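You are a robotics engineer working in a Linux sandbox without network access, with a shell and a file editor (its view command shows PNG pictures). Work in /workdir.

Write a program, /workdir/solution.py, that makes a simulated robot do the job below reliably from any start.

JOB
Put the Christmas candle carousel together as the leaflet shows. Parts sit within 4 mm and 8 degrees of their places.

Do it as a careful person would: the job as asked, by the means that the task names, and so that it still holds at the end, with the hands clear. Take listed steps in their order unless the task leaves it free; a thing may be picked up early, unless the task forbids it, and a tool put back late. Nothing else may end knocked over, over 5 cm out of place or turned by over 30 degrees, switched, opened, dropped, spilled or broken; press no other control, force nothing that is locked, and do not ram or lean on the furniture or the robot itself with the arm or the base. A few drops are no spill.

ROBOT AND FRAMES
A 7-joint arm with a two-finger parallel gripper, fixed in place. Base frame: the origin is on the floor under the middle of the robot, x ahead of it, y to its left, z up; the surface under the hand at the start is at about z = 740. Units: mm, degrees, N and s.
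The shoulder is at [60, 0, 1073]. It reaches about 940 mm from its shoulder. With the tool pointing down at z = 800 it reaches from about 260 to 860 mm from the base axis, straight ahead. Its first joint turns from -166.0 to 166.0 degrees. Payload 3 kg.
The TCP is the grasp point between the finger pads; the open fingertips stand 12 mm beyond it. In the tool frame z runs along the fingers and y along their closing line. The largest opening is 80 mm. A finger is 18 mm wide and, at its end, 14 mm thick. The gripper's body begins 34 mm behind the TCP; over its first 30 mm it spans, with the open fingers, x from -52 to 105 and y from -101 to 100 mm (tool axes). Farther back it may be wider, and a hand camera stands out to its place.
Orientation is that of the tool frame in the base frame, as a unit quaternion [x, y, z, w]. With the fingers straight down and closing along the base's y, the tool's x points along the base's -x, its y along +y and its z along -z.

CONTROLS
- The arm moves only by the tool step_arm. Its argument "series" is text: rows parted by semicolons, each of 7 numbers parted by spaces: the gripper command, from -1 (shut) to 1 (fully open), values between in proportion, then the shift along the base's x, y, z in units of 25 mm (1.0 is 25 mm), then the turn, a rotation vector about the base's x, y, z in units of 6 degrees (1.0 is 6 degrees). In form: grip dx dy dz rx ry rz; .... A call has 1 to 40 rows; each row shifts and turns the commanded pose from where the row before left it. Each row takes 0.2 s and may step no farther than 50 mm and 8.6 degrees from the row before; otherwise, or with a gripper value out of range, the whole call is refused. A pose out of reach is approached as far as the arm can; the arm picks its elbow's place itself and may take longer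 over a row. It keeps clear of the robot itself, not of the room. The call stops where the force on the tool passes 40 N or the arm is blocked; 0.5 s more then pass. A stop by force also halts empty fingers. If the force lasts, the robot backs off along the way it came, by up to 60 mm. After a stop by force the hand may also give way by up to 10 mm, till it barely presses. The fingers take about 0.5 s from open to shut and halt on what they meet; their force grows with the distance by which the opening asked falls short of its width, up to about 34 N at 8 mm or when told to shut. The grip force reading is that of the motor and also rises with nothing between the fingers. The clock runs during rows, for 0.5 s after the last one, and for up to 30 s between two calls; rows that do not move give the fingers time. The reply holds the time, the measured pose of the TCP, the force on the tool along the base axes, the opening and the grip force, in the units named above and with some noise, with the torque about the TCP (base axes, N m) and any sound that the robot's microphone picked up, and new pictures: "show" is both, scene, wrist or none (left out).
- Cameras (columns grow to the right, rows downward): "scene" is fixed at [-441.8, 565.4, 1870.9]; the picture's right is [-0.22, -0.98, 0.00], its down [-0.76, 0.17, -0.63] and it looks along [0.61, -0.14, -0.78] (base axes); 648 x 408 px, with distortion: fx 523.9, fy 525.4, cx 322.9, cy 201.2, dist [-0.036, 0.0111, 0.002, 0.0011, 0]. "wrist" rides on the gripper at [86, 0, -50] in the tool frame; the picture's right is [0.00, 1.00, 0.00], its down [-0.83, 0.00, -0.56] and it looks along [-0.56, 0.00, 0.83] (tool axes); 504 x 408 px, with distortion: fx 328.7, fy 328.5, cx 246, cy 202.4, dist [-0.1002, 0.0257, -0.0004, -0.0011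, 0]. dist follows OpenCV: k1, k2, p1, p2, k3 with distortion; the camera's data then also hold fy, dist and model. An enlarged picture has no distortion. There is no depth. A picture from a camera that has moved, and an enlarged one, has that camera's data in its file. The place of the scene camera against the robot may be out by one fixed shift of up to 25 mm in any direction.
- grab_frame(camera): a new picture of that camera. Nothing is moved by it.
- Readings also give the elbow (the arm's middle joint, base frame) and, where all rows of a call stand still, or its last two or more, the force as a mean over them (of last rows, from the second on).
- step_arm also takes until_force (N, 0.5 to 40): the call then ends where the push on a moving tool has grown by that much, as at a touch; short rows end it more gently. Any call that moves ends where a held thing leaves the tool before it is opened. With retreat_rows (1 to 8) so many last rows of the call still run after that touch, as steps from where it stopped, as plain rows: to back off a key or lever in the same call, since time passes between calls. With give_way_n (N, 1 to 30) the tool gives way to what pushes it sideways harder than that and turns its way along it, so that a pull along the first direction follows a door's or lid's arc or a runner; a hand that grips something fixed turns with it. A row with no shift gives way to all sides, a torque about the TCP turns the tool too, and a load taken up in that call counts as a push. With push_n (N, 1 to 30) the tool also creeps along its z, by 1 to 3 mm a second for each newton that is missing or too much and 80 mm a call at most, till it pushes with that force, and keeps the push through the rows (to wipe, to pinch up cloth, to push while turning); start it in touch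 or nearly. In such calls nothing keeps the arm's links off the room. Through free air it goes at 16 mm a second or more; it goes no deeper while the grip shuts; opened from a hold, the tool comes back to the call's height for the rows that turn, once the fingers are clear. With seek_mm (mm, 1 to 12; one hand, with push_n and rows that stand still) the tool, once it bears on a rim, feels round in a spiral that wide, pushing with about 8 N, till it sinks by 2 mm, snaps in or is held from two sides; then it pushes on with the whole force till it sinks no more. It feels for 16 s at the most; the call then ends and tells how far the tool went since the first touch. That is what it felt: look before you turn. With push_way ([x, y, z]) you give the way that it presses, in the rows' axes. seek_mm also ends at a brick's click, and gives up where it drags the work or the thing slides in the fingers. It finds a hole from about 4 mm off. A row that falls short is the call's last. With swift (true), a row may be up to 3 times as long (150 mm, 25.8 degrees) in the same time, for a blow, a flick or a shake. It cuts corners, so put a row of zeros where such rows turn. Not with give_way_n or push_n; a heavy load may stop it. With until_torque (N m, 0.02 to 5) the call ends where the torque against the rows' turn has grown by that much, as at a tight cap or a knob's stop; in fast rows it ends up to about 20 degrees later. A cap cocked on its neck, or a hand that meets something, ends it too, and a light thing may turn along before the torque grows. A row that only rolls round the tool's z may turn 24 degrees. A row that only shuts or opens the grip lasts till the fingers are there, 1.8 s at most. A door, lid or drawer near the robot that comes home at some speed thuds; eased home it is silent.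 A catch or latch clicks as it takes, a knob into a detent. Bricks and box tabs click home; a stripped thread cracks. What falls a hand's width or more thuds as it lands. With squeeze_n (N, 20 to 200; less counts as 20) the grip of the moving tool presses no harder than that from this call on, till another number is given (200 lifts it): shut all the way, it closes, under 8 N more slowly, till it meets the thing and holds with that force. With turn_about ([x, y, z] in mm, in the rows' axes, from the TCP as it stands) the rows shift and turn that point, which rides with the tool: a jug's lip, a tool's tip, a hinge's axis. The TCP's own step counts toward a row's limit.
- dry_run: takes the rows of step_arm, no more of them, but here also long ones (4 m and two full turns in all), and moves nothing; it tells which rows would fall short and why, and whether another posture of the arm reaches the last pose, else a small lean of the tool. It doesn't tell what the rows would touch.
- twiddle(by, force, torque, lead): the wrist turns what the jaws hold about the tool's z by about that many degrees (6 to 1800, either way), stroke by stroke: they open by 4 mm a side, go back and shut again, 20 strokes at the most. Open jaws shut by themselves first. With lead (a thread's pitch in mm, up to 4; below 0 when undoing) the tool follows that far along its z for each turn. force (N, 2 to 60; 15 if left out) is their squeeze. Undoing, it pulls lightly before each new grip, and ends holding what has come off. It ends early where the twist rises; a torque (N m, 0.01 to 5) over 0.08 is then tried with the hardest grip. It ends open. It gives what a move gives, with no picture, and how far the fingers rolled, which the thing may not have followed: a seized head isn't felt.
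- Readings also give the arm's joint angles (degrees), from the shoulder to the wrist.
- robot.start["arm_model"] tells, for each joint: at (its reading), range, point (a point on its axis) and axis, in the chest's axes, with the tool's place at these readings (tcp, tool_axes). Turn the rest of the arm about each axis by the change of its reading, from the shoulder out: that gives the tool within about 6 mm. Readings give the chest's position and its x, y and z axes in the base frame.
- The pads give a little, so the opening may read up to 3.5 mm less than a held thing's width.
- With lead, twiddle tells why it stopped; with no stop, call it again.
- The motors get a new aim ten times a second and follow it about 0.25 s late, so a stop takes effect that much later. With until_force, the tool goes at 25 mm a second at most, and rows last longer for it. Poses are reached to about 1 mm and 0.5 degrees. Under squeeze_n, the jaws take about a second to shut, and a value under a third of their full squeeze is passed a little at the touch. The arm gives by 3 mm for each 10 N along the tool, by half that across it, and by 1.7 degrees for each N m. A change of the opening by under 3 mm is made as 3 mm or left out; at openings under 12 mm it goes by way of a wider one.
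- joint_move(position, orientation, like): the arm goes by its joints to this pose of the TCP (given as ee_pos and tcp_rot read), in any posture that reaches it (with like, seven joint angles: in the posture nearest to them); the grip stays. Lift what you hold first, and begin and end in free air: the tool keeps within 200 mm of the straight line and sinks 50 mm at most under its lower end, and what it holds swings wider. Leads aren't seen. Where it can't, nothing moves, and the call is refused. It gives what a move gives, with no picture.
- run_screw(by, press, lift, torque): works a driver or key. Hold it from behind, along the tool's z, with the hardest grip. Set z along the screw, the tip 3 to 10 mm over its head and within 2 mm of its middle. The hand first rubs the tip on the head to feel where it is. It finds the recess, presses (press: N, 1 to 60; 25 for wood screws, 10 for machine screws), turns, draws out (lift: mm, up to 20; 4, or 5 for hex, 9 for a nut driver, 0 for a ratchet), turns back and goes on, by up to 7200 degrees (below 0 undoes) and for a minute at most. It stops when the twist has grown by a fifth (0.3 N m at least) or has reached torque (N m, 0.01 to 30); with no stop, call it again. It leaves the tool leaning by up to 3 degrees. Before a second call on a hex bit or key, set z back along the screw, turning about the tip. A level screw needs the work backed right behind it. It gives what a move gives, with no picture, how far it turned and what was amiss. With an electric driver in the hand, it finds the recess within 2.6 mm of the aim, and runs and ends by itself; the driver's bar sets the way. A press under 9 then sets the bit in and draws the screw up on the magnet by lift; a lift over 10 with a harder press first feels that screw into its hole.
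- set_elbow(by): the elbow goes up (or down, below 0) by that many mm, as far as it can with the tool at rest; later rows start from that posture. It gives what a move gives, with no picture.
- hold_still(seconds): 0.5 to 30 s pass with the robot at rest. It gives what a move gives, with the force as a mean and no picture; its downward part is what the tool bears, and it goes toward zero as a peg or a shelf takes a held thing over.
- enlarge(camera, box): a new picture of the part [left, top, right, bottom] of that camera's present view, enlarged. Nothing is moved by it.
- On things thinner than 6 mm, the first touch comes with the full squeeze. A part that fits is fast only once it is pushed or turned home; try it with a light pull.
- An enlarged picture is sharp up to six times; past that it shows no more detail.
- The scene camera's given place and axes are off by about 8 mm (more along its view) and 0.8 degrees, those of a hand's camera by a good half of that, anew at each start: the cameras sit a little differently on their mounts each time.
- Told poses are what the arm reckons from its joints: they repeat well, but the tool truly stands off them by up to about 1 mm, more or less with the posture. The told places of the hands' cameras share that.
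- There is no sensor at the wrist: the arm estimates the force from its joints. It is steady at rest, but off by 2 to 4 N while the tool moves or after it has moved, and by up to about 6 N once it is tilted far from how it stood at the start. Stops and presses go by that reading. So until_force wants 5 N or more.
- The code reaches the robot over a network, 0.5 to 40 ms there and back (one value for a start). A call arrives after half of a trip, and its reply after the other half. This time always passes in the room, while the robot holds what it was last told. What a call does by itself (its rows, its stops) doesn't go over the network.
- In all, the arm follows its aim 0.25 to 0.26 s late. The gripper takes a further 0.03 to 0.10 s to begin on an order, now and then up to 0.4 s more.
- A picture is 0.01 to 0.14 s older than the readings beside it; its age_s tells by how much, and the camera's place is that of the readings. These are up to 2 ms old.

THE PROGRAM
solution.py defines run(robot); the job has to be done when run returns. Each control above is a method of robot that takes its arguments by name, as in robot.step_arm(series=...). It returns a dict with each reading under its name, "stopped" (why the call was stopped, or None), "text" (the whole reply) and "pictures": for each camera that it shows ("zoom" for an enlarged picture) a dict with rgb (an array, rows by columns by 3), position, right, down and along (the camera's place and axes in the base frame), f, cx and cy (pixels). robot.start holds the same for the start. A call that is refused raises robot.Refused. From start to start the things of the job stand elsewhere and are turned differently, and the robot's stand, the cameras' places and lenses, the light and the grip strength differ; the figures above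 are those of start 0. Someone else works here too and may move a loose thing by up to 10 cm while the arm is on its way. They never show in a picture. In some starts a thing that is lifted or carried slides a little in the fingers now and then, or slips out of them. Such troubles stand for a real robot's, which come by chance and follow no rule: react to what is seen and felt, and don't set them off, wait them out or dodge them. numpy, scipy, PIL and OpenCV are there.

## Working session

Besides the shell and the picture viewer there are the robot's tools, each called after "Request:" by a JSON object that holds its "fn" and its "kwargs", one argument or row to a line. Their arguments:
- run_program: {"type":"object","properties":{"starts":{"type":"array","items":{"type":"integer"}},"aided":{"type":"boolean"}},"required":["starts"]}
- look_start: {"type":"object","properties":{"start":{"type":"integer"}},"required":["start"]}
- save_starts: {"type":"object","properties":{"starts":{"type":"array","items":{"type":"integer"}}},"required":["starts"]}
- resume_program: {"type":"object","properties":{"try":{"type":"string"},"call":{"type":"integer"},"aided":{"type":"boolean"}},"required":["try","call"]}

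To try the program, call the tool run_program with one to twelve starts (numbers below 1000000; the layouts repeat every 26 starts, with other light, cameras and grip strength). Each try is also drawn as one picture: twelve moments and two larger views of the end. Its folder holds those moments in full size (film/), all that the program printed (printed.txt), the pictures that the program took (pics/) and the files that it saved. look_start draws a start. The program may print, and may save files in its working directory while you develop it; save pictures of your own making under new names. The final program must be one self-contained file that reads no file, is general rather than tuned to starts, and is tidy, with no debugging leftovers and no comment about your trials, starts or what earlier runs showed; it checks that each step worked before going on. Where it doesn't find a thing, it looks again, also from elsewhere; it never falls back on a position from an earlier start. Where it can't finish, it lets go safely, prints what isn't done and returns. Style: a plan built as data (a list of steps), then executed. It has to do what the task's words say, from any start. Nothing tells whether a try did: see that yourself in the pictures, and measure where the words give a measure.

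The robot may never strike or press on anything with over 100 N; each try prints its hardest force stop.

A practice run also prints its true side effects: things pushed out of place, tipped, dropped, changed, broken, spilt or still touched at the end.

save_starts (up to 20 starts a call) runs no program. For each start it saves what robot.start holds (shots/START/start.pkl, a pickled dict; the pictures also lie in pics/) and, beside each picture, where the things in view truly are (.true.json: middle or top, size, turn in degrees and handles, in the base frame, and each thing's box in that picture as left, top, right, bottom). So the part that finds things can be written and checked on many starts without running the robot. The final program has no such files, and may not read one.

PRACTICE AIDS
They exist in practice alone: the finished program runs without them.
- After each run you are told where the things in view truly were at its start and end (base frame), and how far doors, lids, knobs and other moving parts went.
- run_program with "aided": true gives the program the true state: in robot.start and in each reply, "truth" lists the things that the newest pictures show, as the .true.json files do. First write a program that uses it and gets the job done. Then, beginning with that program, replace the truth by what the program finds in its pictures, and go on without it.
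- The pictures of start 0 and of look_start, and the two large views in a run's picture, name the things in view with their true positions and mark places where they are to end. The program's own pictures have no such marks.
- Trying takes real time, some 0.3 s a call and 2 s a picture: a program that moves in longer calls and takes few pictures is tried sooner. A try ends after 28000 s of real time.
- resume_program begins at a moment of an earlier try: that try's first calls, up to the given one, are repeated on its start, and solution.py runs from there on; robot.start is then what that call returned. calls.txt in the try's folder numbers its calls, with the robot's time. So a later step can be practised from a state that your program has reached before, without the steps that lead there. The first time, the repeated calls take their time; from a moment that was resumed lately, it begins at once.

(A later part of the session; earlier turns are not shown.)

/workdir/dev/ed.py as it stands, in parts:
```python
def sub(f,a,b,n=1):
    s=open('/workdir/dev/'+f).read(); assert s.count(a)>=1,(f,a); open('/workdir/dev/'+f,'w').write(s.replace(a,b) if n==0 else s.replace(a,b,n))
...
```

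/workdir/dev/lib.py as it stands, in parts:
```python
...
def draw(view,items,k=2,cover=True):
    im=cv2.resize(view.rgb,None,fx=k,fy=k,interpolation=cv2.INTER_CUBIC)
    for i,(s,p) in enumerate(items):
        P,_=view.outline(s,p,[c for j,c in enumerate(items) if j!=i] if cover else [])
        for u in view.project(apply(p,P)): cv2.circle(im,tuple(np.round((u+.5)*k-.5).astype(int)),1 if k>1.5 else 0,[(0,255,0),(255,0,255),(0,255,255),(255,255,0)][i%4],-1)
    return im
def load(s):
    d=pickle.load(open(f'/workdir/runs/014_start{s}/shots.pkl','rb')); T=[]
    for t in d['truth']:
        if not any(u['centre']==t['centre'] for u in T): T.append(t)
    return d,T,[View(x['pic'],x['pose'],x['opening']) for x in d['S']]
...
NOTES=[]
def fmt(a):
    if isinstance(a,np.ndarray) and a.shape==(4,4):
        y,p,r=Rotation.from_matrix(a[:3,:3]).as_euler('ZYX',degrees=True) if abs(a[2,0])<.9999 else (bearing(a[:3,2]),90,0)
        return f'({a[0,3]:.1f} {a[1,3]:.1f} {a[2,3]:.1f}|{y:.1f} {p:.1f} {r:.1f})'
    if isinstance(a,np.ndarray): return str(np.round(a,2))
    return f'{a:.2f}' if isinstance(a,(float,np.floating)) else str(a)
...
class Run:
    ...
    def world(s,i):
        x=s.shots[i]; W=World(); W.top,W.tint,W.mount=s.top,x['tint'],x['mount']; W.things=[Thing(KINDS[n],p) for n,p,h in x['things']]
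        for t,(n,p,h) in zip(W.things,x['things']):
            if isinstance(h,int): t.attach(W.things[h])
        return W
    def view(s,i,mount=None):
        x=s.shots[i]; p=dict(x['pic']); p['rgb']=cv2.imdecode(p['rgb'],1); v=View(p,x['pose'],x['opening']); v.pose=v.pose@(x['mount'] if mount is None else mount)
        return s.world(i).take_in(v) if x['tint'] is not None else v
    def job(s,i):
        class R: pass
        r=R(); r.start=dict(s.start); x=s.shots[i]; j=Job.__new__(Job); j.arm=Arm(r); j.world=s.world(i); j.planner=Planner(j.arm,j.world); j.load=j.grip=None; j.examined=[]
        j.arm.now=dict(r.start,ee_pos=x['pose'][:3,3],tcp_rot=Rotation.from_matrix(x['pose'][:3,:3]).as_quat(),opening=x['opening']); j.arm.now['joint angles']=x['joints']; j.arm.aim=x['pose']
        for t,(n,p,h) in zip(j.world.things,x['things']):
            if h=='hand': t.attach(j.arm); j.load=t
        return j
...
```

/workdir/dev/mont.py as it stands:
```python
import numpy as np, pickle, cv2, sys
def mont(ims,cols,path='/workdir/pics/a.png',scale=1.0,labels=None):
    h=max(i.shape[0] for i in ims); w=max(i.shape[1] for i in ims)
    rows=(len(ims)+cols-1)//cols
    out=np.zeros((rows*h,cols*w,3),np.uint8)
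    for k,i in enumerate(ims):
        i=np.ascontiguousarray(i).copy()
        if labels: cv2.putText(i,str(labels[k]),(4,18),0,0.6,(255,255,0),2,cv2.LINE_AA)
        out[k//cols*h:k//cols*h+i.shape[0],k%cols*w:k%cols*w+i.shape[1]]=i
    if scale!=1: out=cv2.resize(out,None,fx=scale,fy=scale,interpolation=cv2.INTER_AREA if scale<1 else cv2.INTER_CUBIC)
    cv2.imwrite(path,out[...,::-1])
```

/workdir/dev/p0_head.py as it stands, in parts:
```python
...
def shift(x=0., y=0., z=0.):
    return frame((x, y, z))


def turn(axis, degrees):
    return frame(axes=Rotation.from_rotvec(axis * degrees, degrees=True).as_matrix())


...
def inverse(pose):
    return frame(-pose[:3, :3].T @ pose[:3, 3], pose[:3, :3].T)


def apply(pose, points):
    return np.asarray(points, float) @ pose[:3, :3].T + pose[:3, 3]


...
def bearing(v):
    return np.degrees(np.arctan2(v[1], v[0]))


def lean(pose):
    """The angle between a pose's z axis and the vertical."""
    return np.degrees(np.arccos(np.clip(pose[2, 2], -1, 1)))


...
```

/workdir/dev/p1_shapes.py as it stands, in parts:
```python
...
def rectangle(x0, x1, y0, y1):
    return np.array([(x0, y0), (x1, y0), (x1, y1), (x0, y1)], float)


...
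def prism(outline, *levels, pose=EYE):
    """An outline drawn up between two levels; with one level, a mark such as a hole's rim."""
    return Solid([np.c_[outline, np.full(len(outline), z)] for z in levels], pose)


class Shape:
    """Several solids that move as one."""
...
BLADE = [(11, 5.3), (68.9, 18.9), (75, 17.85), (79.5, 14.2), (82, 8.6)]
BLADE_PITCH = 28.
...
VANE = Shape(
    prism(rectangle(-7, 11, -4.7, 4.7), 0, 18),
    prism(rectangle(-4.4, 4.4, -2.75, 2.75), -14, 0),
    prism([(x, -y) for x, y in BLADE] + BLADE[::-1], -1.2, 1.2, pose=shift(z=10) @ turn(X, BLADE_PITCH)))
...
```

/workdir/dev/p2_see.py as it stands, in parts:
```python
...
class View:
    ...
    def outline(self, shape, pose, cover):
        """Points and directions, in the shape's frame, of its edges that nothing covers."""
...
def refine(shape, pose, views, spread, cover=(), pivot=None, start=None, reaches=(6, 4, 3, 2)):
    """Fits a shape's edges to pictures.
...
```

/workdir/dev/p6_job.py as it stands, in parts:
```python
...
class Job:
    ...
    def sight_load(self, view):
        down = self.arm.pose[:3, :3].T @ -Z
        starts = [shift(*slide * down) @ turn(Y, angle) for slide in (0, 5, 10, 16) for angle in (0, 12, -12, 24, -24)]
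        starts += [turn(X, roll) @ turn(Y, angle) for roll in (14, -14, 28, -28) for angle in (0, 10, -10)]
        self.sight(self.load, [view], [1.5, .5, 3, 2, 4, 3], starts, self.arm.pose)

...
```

```bash
cd /workdir/dev && cat hook.py lib.py ed.py lg
```

```text
# ---- development hooks
import pickle, time, traceback
np.set_printoptions(precision=2, suppress=True, linewidth=200)
OUT = []; LOG = []; SHOTS = []; CTX = {}
def fmt(a):
    if isinstance(a,np.ndarray) and a.shape==(4,4):
        y,p,r=Rotation.from_matrix(a[:3,:3]).as_euler('ZYX',degrees=True) if abs(a[2,0])<.9999 else (bearing(a[:3,2]),90,0)
        return f'({a[0,3]:.1f} {a[1,3]:.1f} {a[2,3]:.1f}|{y:.1f} {p:.1f} {r:.1f})'
    if isinstance(a,np.ndarray): return str(np.round(a,1))
    return f'{a:.2f}' if isinstance(a,(float,np.floating)) else str(a)
def note(*a): LOG.append(f"{CTX.get('calls',0):4d} "+' '.join(map(fmt,a)))
class Spy:
    def __init__(s,r): s.r=r; s.start=r.start; s.Refused=r.Refused
    def __getattr__(s,k):
        f=getattr(s.r,k)
        def g(**kw):
            CTX['calls']=CTX.get('calls',0)+1
            try: out=f(**kw)
            except s.Refused as e: note('REFUSED',k,str(e)[:200]); raise
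            if out.get('stopped') and not kw.get('until_force'): note('STOP',k,out['stopped'])
            elif out.get('stopped'): note('  stop',k,out['stopped'][:40],np.array(out['ft_force']))
            for line in out.get('text','').split('\n'):
                if 'sound' in line.lower() or 'heard' in line.lower(): note('SOUND',line[:150])
            if k=='grab_frame': CTX['truth']=out.get('truth'); CTX['pic']=out['pictures'][kw['camera']]
            return out
        return g
_look=Job.look
def look(self):
    try: return _look(self)
    finally:
        p=dict(CTX['pic']); p['rgb']=cv2.imencode('.png',p['rgb'])[1]
        th=self.world.things
        SHOTS.append(dict(call=CTX['calls'],pic=p,pose=self.arm.pose,opening=self.arm.opening,joints=self.arm.joints,mount=self.world.mount,tint=self.world.tint,truth=CTX['truth'],
            things=[(t.kind.name,t.pose,'hand' if t.holder is self.arm else th.index(t.holder) if t.holder in th else None) for t in th]))
        note(f'  look #{len(SHOTS)-1}')
Job.look=look
_init=Job.__init__
def init(self,robot): _init(self,robot); CTX['job']=self
Job.__init__=init
_run=run
def run(robot):
    t=time.process_time(); t0=time.time()
    global print
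    say=print; print=lambda *a: OUT.append(' '.join(map(str,a)))
    try: _run(Spy(robot))
    except Exception: OUT.append(traceback.format_exc()[-700:])
    print=say
    note('END cpu',time.process_time()-t,'wall',time.time()-t0)
    open('log.txt','w').write('\n'.join(LOG)+'\n')
    pickle.dump(dict(shots=SHOTS,top=CTX['job'].world.top,start={k:v for k,v in robot.start.items() if k!='pictures'}),open('shots.pkl','wb'))
    print(LOG[-1],'|',OUT[-1:],'| flags:',[l[:60].strip() for l in LOG if l.split()[1] in ('STOP','REFUSED','TROUBLE','SOUND')][:8])
import pickle, time, sys, os
from mont import mont
_D=os.path.dirname(os.path.abspath(__file__))
for _f in ('p0_head','p1_shapes','p2_see','p3_arm','p4_world','p5_plan','p6_job'):
    if os.path.exists(f'{_D}/{_f}.py'): exec(compile(open(f'{_D}/{_f}.py').read(),f'{_D}/{_f}.py','exec'))
np.set_printoptions(precision=2,suppress=True,linewidth=200)
def draw(view,items,k=2,cover=True):
    im=cv2.resize(view.rgb,None,fx=k,fy=k,interpolation=cv2.INTER_CUBIC)
    for i,(s,p) in enumerate(items):
        P,_=view.outline(s,p,[c for j,c in enumerate(items) if j!=i] if cover else [])
        for u in view.project(apply(p,P)): cv2.circle(im,tuple(np.round((u+.5)*k-.5).astype(int)),1 if k>1.5 else 0,[(0,255,0),(255,0,255),(0,255,255),(255,255,0)][i%4],-1)
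    return im
def load(s):
    d=pickle.load(open(f'/workdir/runs/014_start{s}/shots.pkl','rb')); T=[]
    for t in d['truth']:
        if not any(u['centre']==t['centre'] for u in T): T.append(t)
    return d,T,[View(x['pic'],x['pose'],x['opening']) for x in d['S']]
SH={'carousel base':(BASE,28.3),'carousel turntable':(TURNTABLE,73.5),'wooden tree':(TREE,29),'wooden snowman':(SNOWMAN,24.5),'carousel post':(POST,52),'carousel candle':(CANDLE,35),'carousel bridge':(BRIDGE,6),'fan hub':(HUB,22.3),'fan vane':(VANE,0)}
def truth_pose(t):
    sh,h=SH[t['name']]
    if sh is not VANE: return sh,shift(*t['centre'])@turn(Z,t['yaw'])@shift(z=-h)
    a=t['tilt']; R=turn(Y,-9.2)@turn(X,-90) if a>85 else turn(Y,-6.6)@turn(X,-79.7) if a>60 else turn(X,-28) if a>15 else turn(Y,a)
    return sh,shift(*t['centre'])@turn(Z,t['yaw'])@R@shift(-37.5,0,-2.5)
NOTES=[]
def fmt(a):
    if isinstance(a,np.ndarray) and a.shape==(4,4):
        y,p,r=Rotation.from_matrix(a[:3,:3]).as_euler('ZYX',degrees=True) if abs(a[2,0])<.9999 else (bearing(a[:3,2]),90,0)
        return f'({a[0,3]:.1f} {a[1,3]:.1f} {a[2,3]:.1f}|{y:.1f} {p:.1f} {r:.1f})'
    if isinstance(a,np.ndarray): return str(np.round(a,2))
    return f'{a:.2f}' if isinstance(a,(float,np.floating)) else str(a)
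def note(*a): NOTES.append(' '.join(map(fmt,a)))
def check(W,T):
    out=[]
    for t in T:
        sh,P=truth_pose(t); c=[x for x in W.things if x.shape is sh]
        if not c: out.append(f"MISS {t['name']}"); continue
        x=min(c,key=lambda x:np.linalg.norm(x.middle-apply(P,sh.middle))); e=np.linalg.norm(x.middle-apply(P,sh.middle))
        a=min(angle_between(P,x.pose@turn(Z,k*360/x.kind.fold)) for k in range(x.kind.fold)) if x.kind.fold!=ROUND else abs(lean(P)-lean(x.pose))
        if e>2.2 or a>3: out.append(f"{x.kind.name}@{t['centre'][:2]} t{t['tilt']} e{e:.1f} a{a:.0f}")
    return out
def topview(W,hl=(),k=.6,tools=()):
    im=np.full((int(1100*k),int(1600*k),3),40,np.uint8); px=lambda p:np.c_[(950-p[:,1])*k,(1050-p[:,0])*k].astype(int)
    for t in W.things:
        for u in px(t.cloud): cv2.circle(im,tuple(u),0,(255,80,80) if t in hl else (200,200,160) if t.holder is None else (120,200,255),-1)
    for T,o in tools:
        for b in hand(o): cv2.polylines(im,[cv2.convexHull(px(apply(T,list(product(*b)))))],True,(0,255,0))
    cv2.circle(im,tuple(px(np.array([[60,0]]))[0]),int(796*k),(90,90,90)); cv2.circle(im,tuple(px(np.array([[60,0]]))[0]),5,(255,255,0))
    return im
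class Run:
    def __init__(s,name):
        import glob
        s.dir=glob.glob(f'/workdir/runs/{name}')[0]; d=pickle.load(open(s.dir+'/shots.pkl','rb')); s.shots=d['shots']; s.top=d['top']; s.start=d['start']
    def world(s,i):
        x=s.shots[i]; W=World(); W.top,W.tint,W.mount=s.top,x['tint'],x['mount']; W.things=[Thing(KINDS[n],p) for n,p,h in x['things']]
        for t,(n,p,h) in zip(W.things,x['things']):
            if isinstance(h,int): t.attach(W.things[h])
        return W
    def view(s,i,mount=None):
        x=s.shots[i]; p=dict(x['pic']); p['rgb']=cv2.imdecode(p['rgb'],1); v=View(p,x['pose'],x['opening']); v.pose=v.pose@(x['mount'] if mount is None else mount)
        return s.world(i).take_in(v) if x['tint'] is not None else v
    def job(s,i):
        class R: pass
        r=R(); r.start=dict(s.start); x=s.shots[i]; j=Job.__new__(Job); j.arm=Arm(r); j.world=s.world(i); j.planner=Planner(j.arm,j.world); j.load=j.grip=None; j.examined=[]
        j.arm.now=dict(r.start,ee_pos=x['pose'][:3,3],tcp_rot=Rotation.from_matrix(x['pose'][:3,:3]).as_quat(),opening=x['opening']); j.arm.now['joint angles']=x['joints']; j.arm.aim=x['pose']
        for t,(n,p,h) in zip(j.world.things,x['things']):
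            if h=='hand': t.attach(j.arm); j.load=t
        return j
    def show(s,idx,k=1.3,cols=3,over=True):
        mont([(draw(s.view(i),s.world(i).cover() if over else [],k))[::-1,::-1] for i in idx],cols,labels=list(idx))
def sub(f,a,b,n=1):
    s=open('/workdir/dev/'+f).read(); assert s.count(a)>=1,(f,a); open('/workdir/dev/'+f,'w').write(s.replace(a,b) if n==0 else s.replace(a,b,n))
def between(f,a,b,new):
    s=open('/workdir/dev/'+f).read(); i=s.index(a); j=s.index(b,i+1) if b else len(s); open('/workdir/dev/'+f,'w').write(s[:i]+new+s[j:])
#!/bin/bash
# lg RUN_START from to
awk -v a=$2 -v b=$3 '$1>=a && $1<=b' /workdir/runs/$1/log.txt | grep -v ' find ' | awk '/look #/{printf "%s ",$3; next}{print}' | cut -c1-${4:-135}
```

```bash
cd /workdir/dev && grep -n "inserted" ../runs/018_start5/log.txt | tail -12 | cut -c1-130; grep -n "inserted" ../runs/018_start10/log.txt | tail -14 | cut -c1-130
```

```text
192: 291   inserted -0.02 [0 0] [1.1 0.  0.5] (488.5 413.1 847.6|-176.7 0.2 -179.5)
210: 316   inserted -0.49 [0 0] [ 2.  -0.2  0.9] (567.8 339.3 864.9|135.9 0.2 176.2)
242: 357   inserted 0.61 [0 0] [ 1.8 -0.2  0.2] (542.3 361.7 901.3|-133.8 -0.1 -179.8)
260: 385   inserted 0.52 [0 0] [2.3 0.1 0.2] (567.4 369.3 932.8|-165.8 -2.6 -179.3)
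294: 450   inserted 0.49 [0 0] [ 1.6 -0.8  1.2] (521.5 356.1 933.4|-162.5 -0.9 -177.7)
333: 527   inserted 6.77 [0 0] [1.1 0.2 3.8] (547.1 386.4 939.3|-103.4 2.8 -178.2)
338: 533   inserted 6.95 [1.4 0. ] [2.  0.7 3.2] (547.6 388.9 939.5|-102.0 2.2 -177.8)
343: 539   inserted 6.69 [-1.4  0. ] [1.8 0.7 3. ] (546.7 384.9 939.4|-101.1 1.9 -177.6)
348: 545   inserted 6.32 [0.  1.4] [1.9 0.3 1.8] (546.2 386.7 939.4|-101.1 2.0 -177.5)
353: 551   inserted 7.25 [ 0.  -1.4] [1.9 1.6 3.4] (549.3 385.8 939.5|-101.6 2.3 -177.4)
358: 557   inserted 6.92 [2.8 0. ] [2.9 0.3 2.5] (548.4 389.9 939.4|-102.5 2.1 -177.6)
362: 562   inserted -0.01 [-2.8  0. ] [1.5 0.6 0.4] (547.9 384.2 932.2|-103.1 2.0 -177.5)
121: 220   inserted -0.32 [0 0] [-1.3  0.6  0.3] (578.0 423.6 802.7|176.7 -23.3 179.8)
139: 248   inserted 0.40 [0 0] [1.8 2.9 0.6] (499.9 395.8 812.8|-136.5 0.1 -179.9)
157: 276   inserted 0.36 [0 0] [ 1.9  2.6 -0.3] (613.1 502.1 814.0|-167.1 -0.7 -180.0)
175: 303   inserted 0.43 [0 0] [-0.6 -0.1  0.1] (606.5 395.4 848.1|177.5 -0.3 179.8)
193: 329   inserted 0.67 [0 0] [-0.4  0.1  0.7] (503.6 502.8 848.7|-91.6 -0.2 -179.4)
211: 355   inserted -0.66 [0 0] [-1.5  1.1 -0.3] (532.8 472.2 864.5|-46.7 0.1 177.4)
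229: 382   inserted 0.47 [0 0] [-0.5 -0.2  0.8] (555.3 448.0 902.3|-151.3 0.1 179.7)
262: 428   inserted 0.30 [0 0] [-0.1  0.2 -0.8] (554.2 447.7 904.9|-137.2 -22.1 -179.1)
280: 455   inserted 0.58 [0 0] [0.2 0.8 0. ] (578.7 455.0 934.5|-167.0 2.5 -179.9)
299: 482   inserted 5.21 [0 0] [-1.5  0.6 -0.1] (540.0 466.9 940.8|-47.6 1.9 176.3)
304: 488   inserted 5.62 [1.4 0. ] [0.1 1.4 0.3] (537.3 469.0 940.7|-47.1 0.8 176.3)
308: 493   inserted 0.07 [-1.4  0. ] [0.5 0.8 0. ] (538.8 466.3 935.0|-45.7 0.3 176.9)
334: 543   inserted -0.05 [0 0] [-0.5  1.4 -0.1] (548.9 428.8 934.7|-104.1 -1.4 -177.1)
363: 597   inserted 0.11 [0 0] [-0.8  0.6 -0.1] (560.9 470.7 935.1|-103.8 -9.1 -179.9)
```

```bash
cd /workdir/dev && ./lg 018_start5 495 566 110 | head -60; python3 -c "
from lib import *
r=Run('018_start5')
idx=[i for i,s in enumerate(r.shots) if 500<=s['call']<=530]
print(idx,[r.shots[i]['call'] for i in idx])
ims=[]
for i in idx[-4:]:
    v=r.view(i); j=r.job(i); items=[(t.shape,t.pose) for t in j.world.things]
    ims.append(draw(v,items,2)[::-1,::-1][100:650,200:850])
mont(ims,2,labels=idx[-4:])
"
```

```text
 497 move vane 9.40 1.77 (668.2 137.3 754.7|44.3 0.0 -28.0) tool (661.8 146.7 775.9|-135.7 -0.0 -152.0)
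#98  504   sight vane (668.9 135.3 754.8|45.6 -0.2 -28.3) 0.81 215 1
 507   gripped 9.00 (662.2 144.2 776.2|-134.6 0.2 -151.7)
 511   sight vane (645.4 159.0 817.5|47.9 1.3 -28.2) 0.66 71 1
#99  516   sight vane (558.8 349.0 950.6|-41.1 2.7 0.6) 0.65 72 1
#100  516   sight hub (542.9 362.0 883.5|79.0 0.2 -0.1) 0.66 812 1
 521   sight vane (546.9 382.7 950.5|78.7 0.8 0.5) 0.59 78 1
#101  521   sight hub (543.1 362.3 883.6|79.2 0.9 -0.7) 0.60 884 1
 524   sight vane (547.2 384.2 925.3|79.1 0.6 -0.8) 0.68 71 1
#102  524   sight hub (543.3 362.1 883.7|79.2 1.1 -0.7) 0.58 801 1
 526   stop step_arm stopped in row 4: the force on the tool  [ 1.2 -0.3  3.6]
 527   inserted 6.77 [0 0] [1.1 0.2 3.8] (547.1 386.4 939.3|-103.4 2.8 -178.2)
 530   sight vane (546.9 384.7 924.0|78.0 0.6 -0.3) 0.72 66 1
#103  530   sight hub (543.4 362.8 883.7|79.6 1.3 -0.7) 0.59 802 1
 532   stop step_arm stopped in row 4: the force on the tool  [ 1.9 -0.5  1.8]
 533   inserted 6.95 [1.4 0. ] [2.  0.7 3.2] (547.6 388.9 939.5|-102.0 2.2 -177.8)
 536   sight vane (547.5 385.0 924.5|78.0 1.1 -0.6) 0.78 67 1
#104  536   sight hub (543.5 362.6 883.8|78.9 1.3 -0.7) 0.57 800 1
 538   stop step_arm stopped in row 4: the force on the tool  [1.7 0.4 2.3]
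 539   inserted 6.69 [-1.4  0. ] [1.8 0.7 3. ] (546.7 384.9 939.4|-101.1 1.9 -177.6)
 542   sight vane (547.9 385.1 924.3|78.6 1.3 -0.8) 0.78 68 1
#105  542   sight hub (543.7 362.6 883.7|78.3 1.2 -0.6) 0.57 796 1
 544   stop step_arm stopped in row 4: the force on the tool  [1.5 0.7 1.7]
 545   inserted 6.32 [0.  1.4] [1.9 0.3 1.8] (546.2 386.7 939.4|-101.1 2.0 -177.5)
 548   sight vane (548.1 384.5 925.1|78.5 1.4 -0.7) 0.77 69 1
#106  548   sight hub (543.6 362.6 883.6|77.7 1.3 -0.8) 0.58 796 1
 550   stop step_arm stopped in row 4: the force on the tool  [1.4 1.  3.2]
 551   inserted 7.25 [ 0.  -1.4] [1.9 1.6 3.4] (549.3 385.8 939.5|-101.6 2.3 -177.4)
 554   sight vane (548.0 384.1 924.1|78.0 1.0 -0.8) 0.76 69 1
#107  554   sight hub (543.4 362.6 883.3|77.3 1.3 -0.8) 0.57 795 3
 556   stop step_arm stopped in row 4: the force on the tool  [3.  1.1 3.1]
 557   inserted 6.92 [2.8 0. ] [2.9 0.3 2.5] (548.4 389.9 939.4|-102.5 2.1 -177.6)
 560   sight vane (548.2 384.4 924.5|77.1 1.3 -0.7) 0.77 71 1
#108  560   sight hub (543.5 362.8 883.2|76.6 1.3 -0.9) 0.58 796 1
 562   inserted -0.01 [-2.8  0. ] [1.5 0.6 0.4] (547.9 384.2 932.2|-103.1 2.0 -177.5)
[98, 99, 100, 101, 102, 103] [504, 511, 516, 521, 524, 530]
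```

View /workdir/dev/pics/a.png

```text
The path /workdir/dev/pics/a.png does not exist. Please provide a valid path.
```

```bash
cd /workdir/dev && cat mont.py; ls /workdir/pics | head
```

```text
import numpy as np, pickle, cv2, sys
def mont(ims,cols,path='/workdir/pics/a.png',scale=1.0,labels=None):
    h=max(i.shape[0] for i in ims); w=max(i.shape[1] for i in ims)
    rows=(len(ims)+cols-1)//cols
    out=np.zeros((rows*h,cols*w,3),np.uint8)
    for k,i in enumerate(ims):
        i=np.ascontiguousarray(i).copy()
        if labels: cv2.putText(i,str(labels[k]),(4,18),0,0.6,(255,255,0),2,cv2.LINE_AA)
        out[k//cols*h:k//cols*h+i.shape[0],k%cols*w:k%cols*w+i.shape[1]]=i
    if scale!=1: out=cv2.resize(out,None,fx=scale,fy=scale,interpolation=cv2.INTER_AREA if scale<1 else cv2.INTER_CUBIC)
    cv2.imwrite(path,out[...,::-1])
a.png
b.png
m0.png
m1.png
```

View /workdir/pics/a.png

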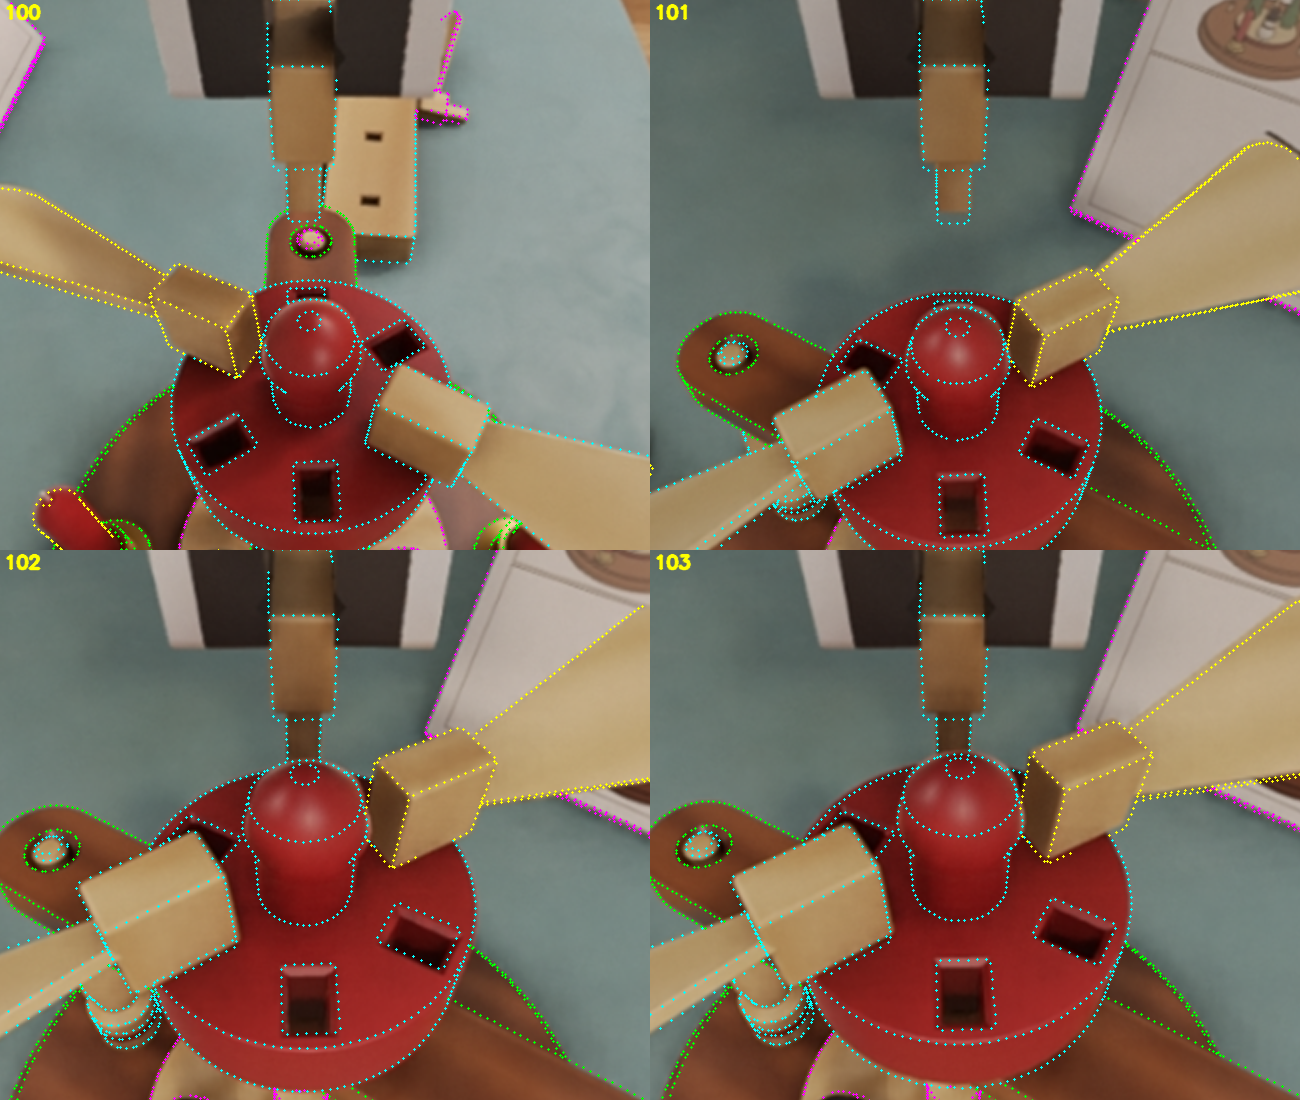

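```bash
cd /workdir/dev && cat > v_test.py <<'EOF'
from lib import *
import glob
items=[]
for s in (0,1,2,5,6,8,10,11):
    r=Run(f'018_start{s}'); last=None
    for i,x in enumerate(r.shots):
        held=[p for n,p,h in x['things'] if h=='hand' and n=='vane']
        if held and x['opening']<11 and x['opening']>7:
            loc=inverse(x['pose'])@held[0]
            key=(s,round(x['opening'],0),np.sign(loc[0,0]))
            if i>0 and not any(h=='hand' for n,p,h in r.shots[i-1]['things']):
                for k in (i,i+1):
                    if k<len(r.shots) and any(h=='hand' for n,p,h in r.shots[k]['things']):
                        h2=[p for n,p,h in r.shots[k]['things'] if h=='hand'][0]
                        items.append((s,k,r.view(k),h2,np.sign(loc[0,0])))
                t=[t for t in (x['truth'] or []) if t['name']=='fan vane' and np.linalg.norm(np.array(t['centre'])-apply(held[0],VANE.middle))<15]
                print(s,i,'side',np.sign(loc[0,0]),fmt(loc),'est',apply(held[0],(37.5,0,2.5)).round(1),round(bearing(held[0][:3,0]),1),round(lean(held[0]),1),'true',[(u['centre'],u['yaw'],u['tilt']) for u in t[:1]])
pickle.dump([(s,k,p,side) for s,k,v,p,side in items],open('v_items.pkl','wb'))
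EOF
python3 v_test.py
```

```text
0 71 side -1.0 (2.5 -0.1 23.4|-179.5 -0.1 179.2) est [655.  198.7 834.5] 45.4 3.1 true [([655.0, 198.0, 835.0], 46.0, 3)]
1 75 side 1.0 (-1.1 0.3 23.6|0.2 1.0 178.8) est [ 474.3 -425.6  818.4] 175.7 31.2 true []
1 83 side 1.0 (-2.0 -0.0 23.1|0.4 0.3 -178.9) est [ 473.3 -424.8  819. ] 173.1 28.2 true [([474.0, -425.0, 820.0], 173.0, 28)]
1 91 side 1.0 (-1.7 0.4 24.0|-0.0 1.0 180.0) est [ 482.9 -458.2  818.4] -169.1 29.0 true [([484.0, -459.0, 820.0], -169.0, 28)]
1 103 side 1.0 (-1.0 -0.3 24.0|0.7 2.3 -178.8) est [ 450.6 -429.5  819.2] 82.6 27.9 true [([451.0, -430.0, 820.0], 82.0, 29)]
1 122 side 1.0 (-1.9 0.4 23.3|0.1 0.4 179.6) est [ 480.2 -456.2  819. ] -176.5 29.0 true [([481.0, -457.0, 820.0], -177.0, 28)]
1 130 side 1.0 (-1.6 0.4 23.8|0.1 -0.1 178.8) est [ 479.6 -455.7  818.7] -176.7 29.6 true [([480.0, -456.0, 820.0], -177.0, 30)]
2 73 side 1.0 (-1.5 0.4 23.2|0.5 0.7 -180.0) est [708.7 103.9 819.7] -139.4 28.2 true [([709.0, 104.0, 820.0], -139.0, 29)]
2 85 side 1.0 (-1.9 0.2 23.8|0.5 -0.0 178.9) est [706.1 105.5 819.6] -140.0 29.5 true [([706.0, 105.0, 820.0], -140.0, 29)]
2 93 side 1.0 (-1.5 0.2 23.9|0.4 0.2 179.9) est [705.7 105.1 819. ] -141.6 28.9 true [([706.0, 105.0, 820.0], -141.0, 29)]
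2 101 side 1.0 (-1.6 0.4 23.4|0.6 0.3 179.9) est [706.2 104.9 819.6] -141.0 28.6 true [([706.0, 104.0, 820.0], -141.0, 29)]
2 109 side 1.0 (-0.8 -0.0 23.6|0.5 1.8 -179.4) est [543.1 303.8 819. ] -50.5 29.0 true []
5 75 side -1.0 (2.1 -0.3 23.4|-179.9 0.0 -179.6) est [859.8  38.4 833.9] 41.3 3.0 true []
5 87 side 1.0 (-2.1 0.6 24.3|0.3 0.2 177.8) est [677.  225.7 817.7] -53.9 31.7 true [([678.0, 226.0, 819.0], -54.0, 30)]
5 99 side -1.0 (1.3 -0.1 23.3|177.1 -0.1 -179.9) est [669.7 187.6 818.9] 47.9 28.3 true [([672.0, 187.0, 820.0], 45.0, 27)]
6 15 side -1.0 (2.5 -0.2 19.5|179.3 -2.8 -178.8) est [481.8 299.7 833.7] 48.1 3.6 true [([480.0, 300.0, 834.0], 47.0, 4)]
6 18 side 1.0 (-1.1 -1.0 19.0|-0.2 0.5 -179.5) est [467.6 254.1 820.1] 50.3 26.3 true [([467.0, 254.0, 821.0], 50.0, 27)]
6 86 side 1.0 (-0.6 -0.8 23.3|-0.4 1.8 -179.7) est [669.5  81.9 818.7] -127.8 28.5 true [([668.0, 83.0, 820.0], -128.0, 29)]
6 94 side 1.0 (-0.5 -1.3 22.5|-0.1 2.1 -178.8) est [625.7 116.4 819.1] -134.3 27.8 true [([624.0, 118.0, 820.0], -135.0, 29)]
6 102 side 1.0 (-0.9 -1.2 22.3|-0.2 1.0 -178.6) est [642.   99.1 819. ] -137.7 27.5 true []
6 114 side 1.0 (-4.1 -0.9 26.8|-0.6 -9.6 178.0) est [638.8 103.  810.3] -142.7 31.9 true [([638.0, 103.0, 812.0], -143.0, 30)]
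6 122 side 1.0 (2.9 -1.1 23.1|0.1 11.4 -178.0) est [625.2  75.  818.4] 133.7 27.3 true [([625.0, 76.0, 820.0], 134.0, 29)]
8 71 side -1.0 (1.7 0.6 23.8|-179.4 -0.1 -180.0) est [576.7 274.1 833.6] 43.3 3.1 true [([577.0, 274.0, 835.0], 44.0, 3)]
8 79 side 1.0 (-1.5 0.0 23.4|0.6 0.8 -179.2) est [691.7  99.9 818.9] -142.0 28.2 true []
8 87 side 1.0 (-1.7 -0.3 23.2|0.2 0.0 -178.8) est [693.2 101.2 818.8] -139.7 27.7 true [([693.0, 101.0, 820.0], -139.0, 28)]
8 95 side 1.0 (-1.5 -0.3 24.1|0.2 0.8 -178.9) est [691.2 102.  818.2] -140.7 27.7 true [([691.0, 102.0, 819.0], -141.0, 28)]
8 103 side 1.0 (-0.9 -0.2 23.0|0.1 0.6 179.9) est [719.7  80.9 818.9] -127.6 28.9 true [([720.0, 80.0, 820.0], -127.0, 28)]
8 106 side 1.0 (-2.0 0.0 24.0|-0.2 -0.6 -179.8) est [716.3  82.3 818.7] -133.1 28.2 true [([717.0, 82.0, 820.0], -133.0, 27)]
8 114 side -1.0 (6.7 -0.2 24.4|-178.9 -12.6 179.4) est [665.3 118.3 819.8] 49.6 28.3 true [([664.0, 119.0, 820.0], 50.0, 28)]
8 117 side -1.0 (-10.5 0.5 25.9|180.0 25.0 -179.1) est [675.8  80.5 817.3] 127.4 28.0 true [([676.0, 80.0, 819.0], 127.0, 28)]
10 83 side -1.0 (2.4 -0.4 23.1|-179.9 -0.3 180.0) est [755.  262.9 834.1] 55.9 3.2 true [([755.0, 263.0, 835.0], 56.0, 3)]
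10 88 side -1.0 (1.6 -0.2 25.5|179.9 -1.3 179.5) est [882.9  95.7 816.8] 64.4 29.3 true [([882.0, 96.0, 820.0], 66.0, 30)]
10 98 side 1.0 (-1.4 -0.5 24.8|0.2 1.8 -178.9) est [704.  279.5 818.9] -40.3 27.0 true [([704.0, 279.0, 820.0], -41.0, 29)]
10 107 side -1.0 (-4.4 0.1 24.5|179.6 11.5 179.9) est [712.7 246.4 818.5] 49.8 29.0 true []
10 115 side 1.0 (-1.3 -1.0 24.4|0.3 2.8 -177.6) est [705.3 285.8 817.7] -37.0 27.2 true [([705.0, 285.0, 819.0], -37.0, 28)]
11 77 side 1.0 (-1.5 0.2 24.2|0.3 -0.2 179.3) est [724.7 149.9 817.4] -136.8 30.5 true [([726.0, 150.0, 818.0], -137.0, 30)]
```

```bash
cd /workdir/dev && cat > v_fit.py <<'EOF'
from lib import *
def vane(x0=-7,x1=11,w=4.7,h=18,z0=0,tx0=-4.4,tx1=4.4,tw=2.75,tl=14,zb=10):
    return Shape(prism(rectangle(x0,x1,-w,w),z0,h),prism(rectangle(tx0,tx1,-tw,tw),-tl,z0),
      prism([(x,-y) for x,y in BLADE]+BLADE[::-1],-1.2,1.2,pose=shift(z=zb)@turn(X,BLADE_PITCH)))
data=[]
for s in (0,1,2,5,6,8,10,11):
    r=Run(f'018_start{s}'); n=0
    for i,x in enumerate(r.shots[:-1]):
        nxt=[p for nm,p,h in r.shots[i+1]['things'] if h=='hand' and nm=='vane']
        if nxt and not any(h=='hand' for nm,p,h in x['things']):
            c=min((p for nm,p,h in x['things'] if nm=='vane'),key=lambda p:np.linalg.norm(p[:2,3]-nxt[0][:2,3]))
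            data.append((r.view(i),c)); data.append((r.view(i+1),nxt[0]))
data=[(v,p) for v,p in data if len(v.outline(VANE,p,[])[0])>150][::2]
print(len(data))
def score(P,poses):
    sh=vane(**P); tot=0; out=[]
    for (v,_),p in zip(data,poses):
        f=refine(sh,p,[v],[2,2,2,3,3,3],reaches=(3,2,2)); tot+=f.support; out.append(f.pose)
    return tot/len(data),out
P=dict(x0=-7,x1=11,w=4.7,h=18,z0=0,tx0=-4.4,tx1=4.4,tw=2.75,tl=14)
best,poses=score(P,[p for v,p in data]); print(best)
for k in P:
    print(k,[(d,round(score({**P,k:P[k]+d},poses)[0],4)) for d in (-1,-.6,-.3,0,.3,.6,1)],flush=True)
EOF
time python3 v_fit.py
```

```text
60
0.692586841147389
x0 [(-1, np.float64(0.6857)), (-0.6, np.float64(0.6905)), (-0.3, np.float64(0.697)), (0, np.float64(0.7054)), (0.3, np.float64(0.7084)), (0.6, np.float64(0.7112)), (1, np.float64(0.7087))]
x1 [(-1, np.float64(0.7033)), (-0.6, np.float64(0.7086)), (-0.3, np.float64(0.7101)), (0, np.float64(0.7054)), (0.3, np.float64(0.7039)), (0.6, np.float64(0.7019)), (1, np.float64(0.7017))]
w [(-1, np.float64(0.641)), (-0.6, np.float64(0.6728)), (-0.3, np.float64(0.6934)), (0, np.float64(0.7054)), (0.3, np.float64(0.6995)), (0.6, np.float64(0.6827)), (1, np.float64(0.6601))]
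h [(-1, np.float64(0.7)), (-0.6, np.float64(0.7111)), (-0.3, np.float64(0.7106)), (0, np.float64(0.7054)), (0.3, np.float64(0.6944)), (0.6, np.float64(0.6897)), (1, np.float64(0.6818))]
z0 [(-1, np.float64(0.6862)), (-0.6, np.float64(0.6841)), (-0.3, np.float64(0.6953)), (0, np.float64(0.7054)), (0.3, np.float64(0.7053)), (0.6, np.float64(0.6998)), (1, np.float64(0.6917))]
tx0 [(-1, np.float64(0.696)), (-0.6, np.float64(0.6999)), (-0.3, np.float64(0.7037)), (0, np.float64(0.7054)), (0.3, np.float64(0.7042)), (0.6, np.float64(0.7013)), (1, np.float64(0.6968))]
tx1 [(-1, np.float64(0.6973)), (-0.6, np.float64(0.7021)), (-0.3, np.float64(0.7046)), (0, np.float64(0.7054)), (0.3, np.float64(0.7023)), (0.6, np.float64(0.6962)), (1, np.float64(0.6929))]
tw [(-1, np.float64(0.6856)), (-0.6, np.float64(0.6898)), (-0.3, np.float64(0.6989)), (0, np.float64(0.7054)), (0.3, np.float64(0.7007)), (0.6, np.float64(0.6915)), (1, np.float64(0.6829))]
tl [(-1, np.float64(0.6981)), (-0.6, np.float64(0.7032)), (-0.3, np.float64(0.7063)), (0, np.float64(0.7054)), (0.3, np.float64(0.7047)), (0.6, np.float64(0.7036)), (1, np.float64(0.7019))]
real	0m20.458s
user	0m19.892s
sys	0m0.984s
```

```bash
cd /workdir/dev && python3 - <<'EOF'
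s=open('v_fit.py').read()
s=s[:s.index('for k in P:')]+'''
for it in range(3):
    for k in P:
        ds=np.array([-.6,-.3,0,.3,.6]); sc=[score({**P,k:P[k]+d},poses)[0] for d in ds]
        a,b,c=np.polyfit(ds,sc,2); P[k]+=float(np.clip(-b/2/a,-.6,.6)) if a<0 else ds[np.argmax(sc)]
    best,poses=score(P,poses); print(round(best,4),{k:round(v,2) for k,v in P.items()},flush=True)
'''
open('v_fit2.py','w').write(s)
EOF
time python3 v_fit2.py
```

```text
60
0.692586841147389
0.7237 {'x0': -6.4, 'x1': 10.64, 'w': 4.86, 'h': 17.79, 'z0': 0.15, 'tx0': -4.28, 'tx1': 4.3, 'tw': 2.78, 'tl': 13.56}
0.7242 {'x0': -6.33, 'x1': 10.69, 'w': 4.87, 'h': 17.82, 'z0': 0.27, 'tx0': -4.26, 'tx1': 4.3, 'tw': 2.8, 'tl': 13.67}
0.727 {'x0': -6.32, 'x1': 10.75, 'w': 4.86, 'h': 17.84, 'z0': 0.27, 'tx0': -4.16, 'tx1': 4.28, 'tw': 2.8, 'tl': 13.69}
real	0m37.763s
user	0m37.164s
sys	0m1.013s
```

```bash
cd /workdir/dev && python3 - <<'EOF'
from ed import *
sub('p1_shapes.py',"prism(rectangle(-7, 11, -4.7, 4.7), 0, 18),\n    prism(rectangle(-4.4, 4.4, -2.75, 2.75), -14, 0),","prism(rectangle(-6.3, 10.7, -4.85, 4.85), .25, 17.85),\n    prism(rectangle(-4.25, 4.25, -2.8, 2.8), -13.7, .25),")
EOF
cat > v_t3.py <<'EOF'
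from lib import *
for s,idx in ((5,range(99,104)),(10,range(88,93)),(10,range(107,111)),(0,range(71,75)),(8,range(71,75))):
    r=Run(f'018_start{s}')
    for i in idx:
        j=r.job(i)
        if not j.load: continue
        v=r.view(i); old=j.load.local.copy()
        if i==idx[0]: loc=old
        j.load.local=loc
        j.sight_load(v); loc=j.load.local
        print(s,i,'old',fmt(old),'tip',apply(old,(0,0,-14)).round(1),'new',fmt(loc),apply(loc,(0,0,-14)).round(1),NOTES[-1][-12:])
EOF
python3 v_t3.py
```

```text
5 99 old (1.3 -0.1 23.3|177.1 -0.1 -179.9) tip [ 1.3 -0.1 37.3] new (0.5 -0.1 24.4|176.9 -0.7 -179.5) [ 0.7 -0.  38.4] 8) 0.73 67 1
5 100 old (2.9 0.0 23.2|177.1 -2.9 -178.9) tip [ 3.6  0.2 37.2] new (0.7 0.0 24.2|177.3 -0.3 -178.8) [ 0.8  0.3 38.2] 8) 0.75 67 1
5 101 old (3.6 0.3 23.0|177.2 -3.6 -178.4) tip [ 4.5  0.6 37. ] new (0.6 0.4 24.4|177.4 -0.7 -178.1) [ 0.8  0.8 38.4] 8) 0.73 75 1
5 102 old (3.4 0.0 23.2|177.2 -3.6 -178.8) tip [ 4.3  0.3 37.1] new (0.7 -0.1 24.5|179.5 -1.0 -178.5) [ 0.9  0.2 38.5] 3) 0.83 72 1
5 103 old (2.8 0.3 23.2|178.5 -3.4 -178.5) tip [ 3.7  0.7 37.2] new (0.6 0.2 24.3|-179.8 -0.9 -178.2) [ 0.8  0.7 38.3] 0) 0.84 68 1
10 88 old (1.6 -0.2 25.5|179.9 -1.3 179.5) tip [ 1.9 -0.3 39.5] new (0.6 -0.2 25.8|-179.6 0.8 179.6) [ 0.4 -0.3 39.8] 2) 0.76 59 1
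10 89 old (1.9 -0.5 25.5|179.5 -1.2 179.1) tip [ 2.2 -0.7 39.5] new (1.1 -0.7 25.6|179.9 1.2 178.6) [ 0.8 -1.  39.6] 4) 0.69 76 1
10 90 old (2.6 -0.8 25.2|178.9 -1.5 178.4) tip [ 3.  -1.2 39.1] new (2.0 -0.8 25.2|-179.9 0.5 178.4) [ 1.8 -1.2 39.2] 1) 0.69 72 1
10 91 old (2.8 -1.0 25.1|179.4 -1.7 178.0) tip [ 3.2 -1.5 39.1] new (1.9 -0.9 25.3|-179.9 0.5 178.1) [ 1.7 -1.4 39.3] 8) 0.73 70 1
10 92 old (2.8 -0.9 25.0|179.4 -1.5 177.9) tip [ 3.2 -1.4 39. ] new (1.9 -0.8 25.3|179.8 0.7 178.4) [ 1.7 -1.2 39.3] 1) 0.75 79 1
10 107 old (-4.4 0.1 24.5|179.6 11.5 179.9) tip [-7.2  0.1 38.2] new (-4.6 0.1 25.2|179.9 11.4 179.9) [-7.3  0.1 38.9] 0) 0.77 58 1
10 108 old (-4.1 -0.4 24.5|179.5 11.7 179.7) tip [-6.9 -0.4 38.2] new (-4.0 -0.3 24.9|-179.7 11.7 179.6) [-6.8 -0.4 38.6] 7) 0.81 61 1
10 109 old (-3.0 -0.3 24.9|179.9 8.7 -179.8) tip [-5.1 -0.2 38.7] new (-3.5 -0.2 24.7|-179.7 11.5 179.9) [-6.3 -0.2 38.4] 1) 0.85 60 1
0 71 old (2.5 -0.1 23.4|-179.5 -0.1 179.2) tip [ 2.6 -0.3 37.4] new (3.1 -0.1 23.5|-179.2 -0.1 178.6) [ 3.1 -0.4 37.5] 6) 0.83 79 1
0 72 old (3.2 -0.1 23.5|-179.4 0.1 179.2) tip [ 3.2 -0.3 37.5] new (3.6 -0.1 23.8|-178.9 -0.3 178.7) [ 3.7 -0.4 37.8] 6) 0.80 80 1
0 73 old (2.3 -0.5 25.0|-178.2 -0.3 178.8) tip [ 2.3 -0.8 39. ] new (3.7 -0.4 23.8|-179.9 0.3 178.4) [ 3.6 -0.8 37.8] 9) 0.68 69 1
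0 74 old (2.0 -0.0 24.1|-179.1 -0.6 179.2) tip [ 2.1 -0.2 38.1] new (3.9 0.1 23.0|-179.2 -0.4 178.7) [ 4.  -0.2 37. ] 0) 0.80 80 1
8 71 old (1.7 0.6 23.8|-179.4 -0.1 -180.0) tip [ 1.8  0.6 37.8] new (1.9 0.5 24.3|180.0 -0.6 179.7) [ 2.   0.4 38.3] 1) 0.81 93 1
8 72 old (2.2 0.4 23.2|179.6 0.4 179.5) tip [ 2.1  0.3 37.2] new (1.6 0.2 24.3|179.3 -0.6 179.7) [ 1.7  0.2 38.3] 6) 0.78 92 1
8 73 old (1.8 0.5 23.3|179.9 1.7 179.7) tip [ 1.3  0.4 37.3] new (2.0 0.4 24.3|179.5 -0.9 179.8) [ 2.3  0.3 38.3] 0) 0.74 88 1
```

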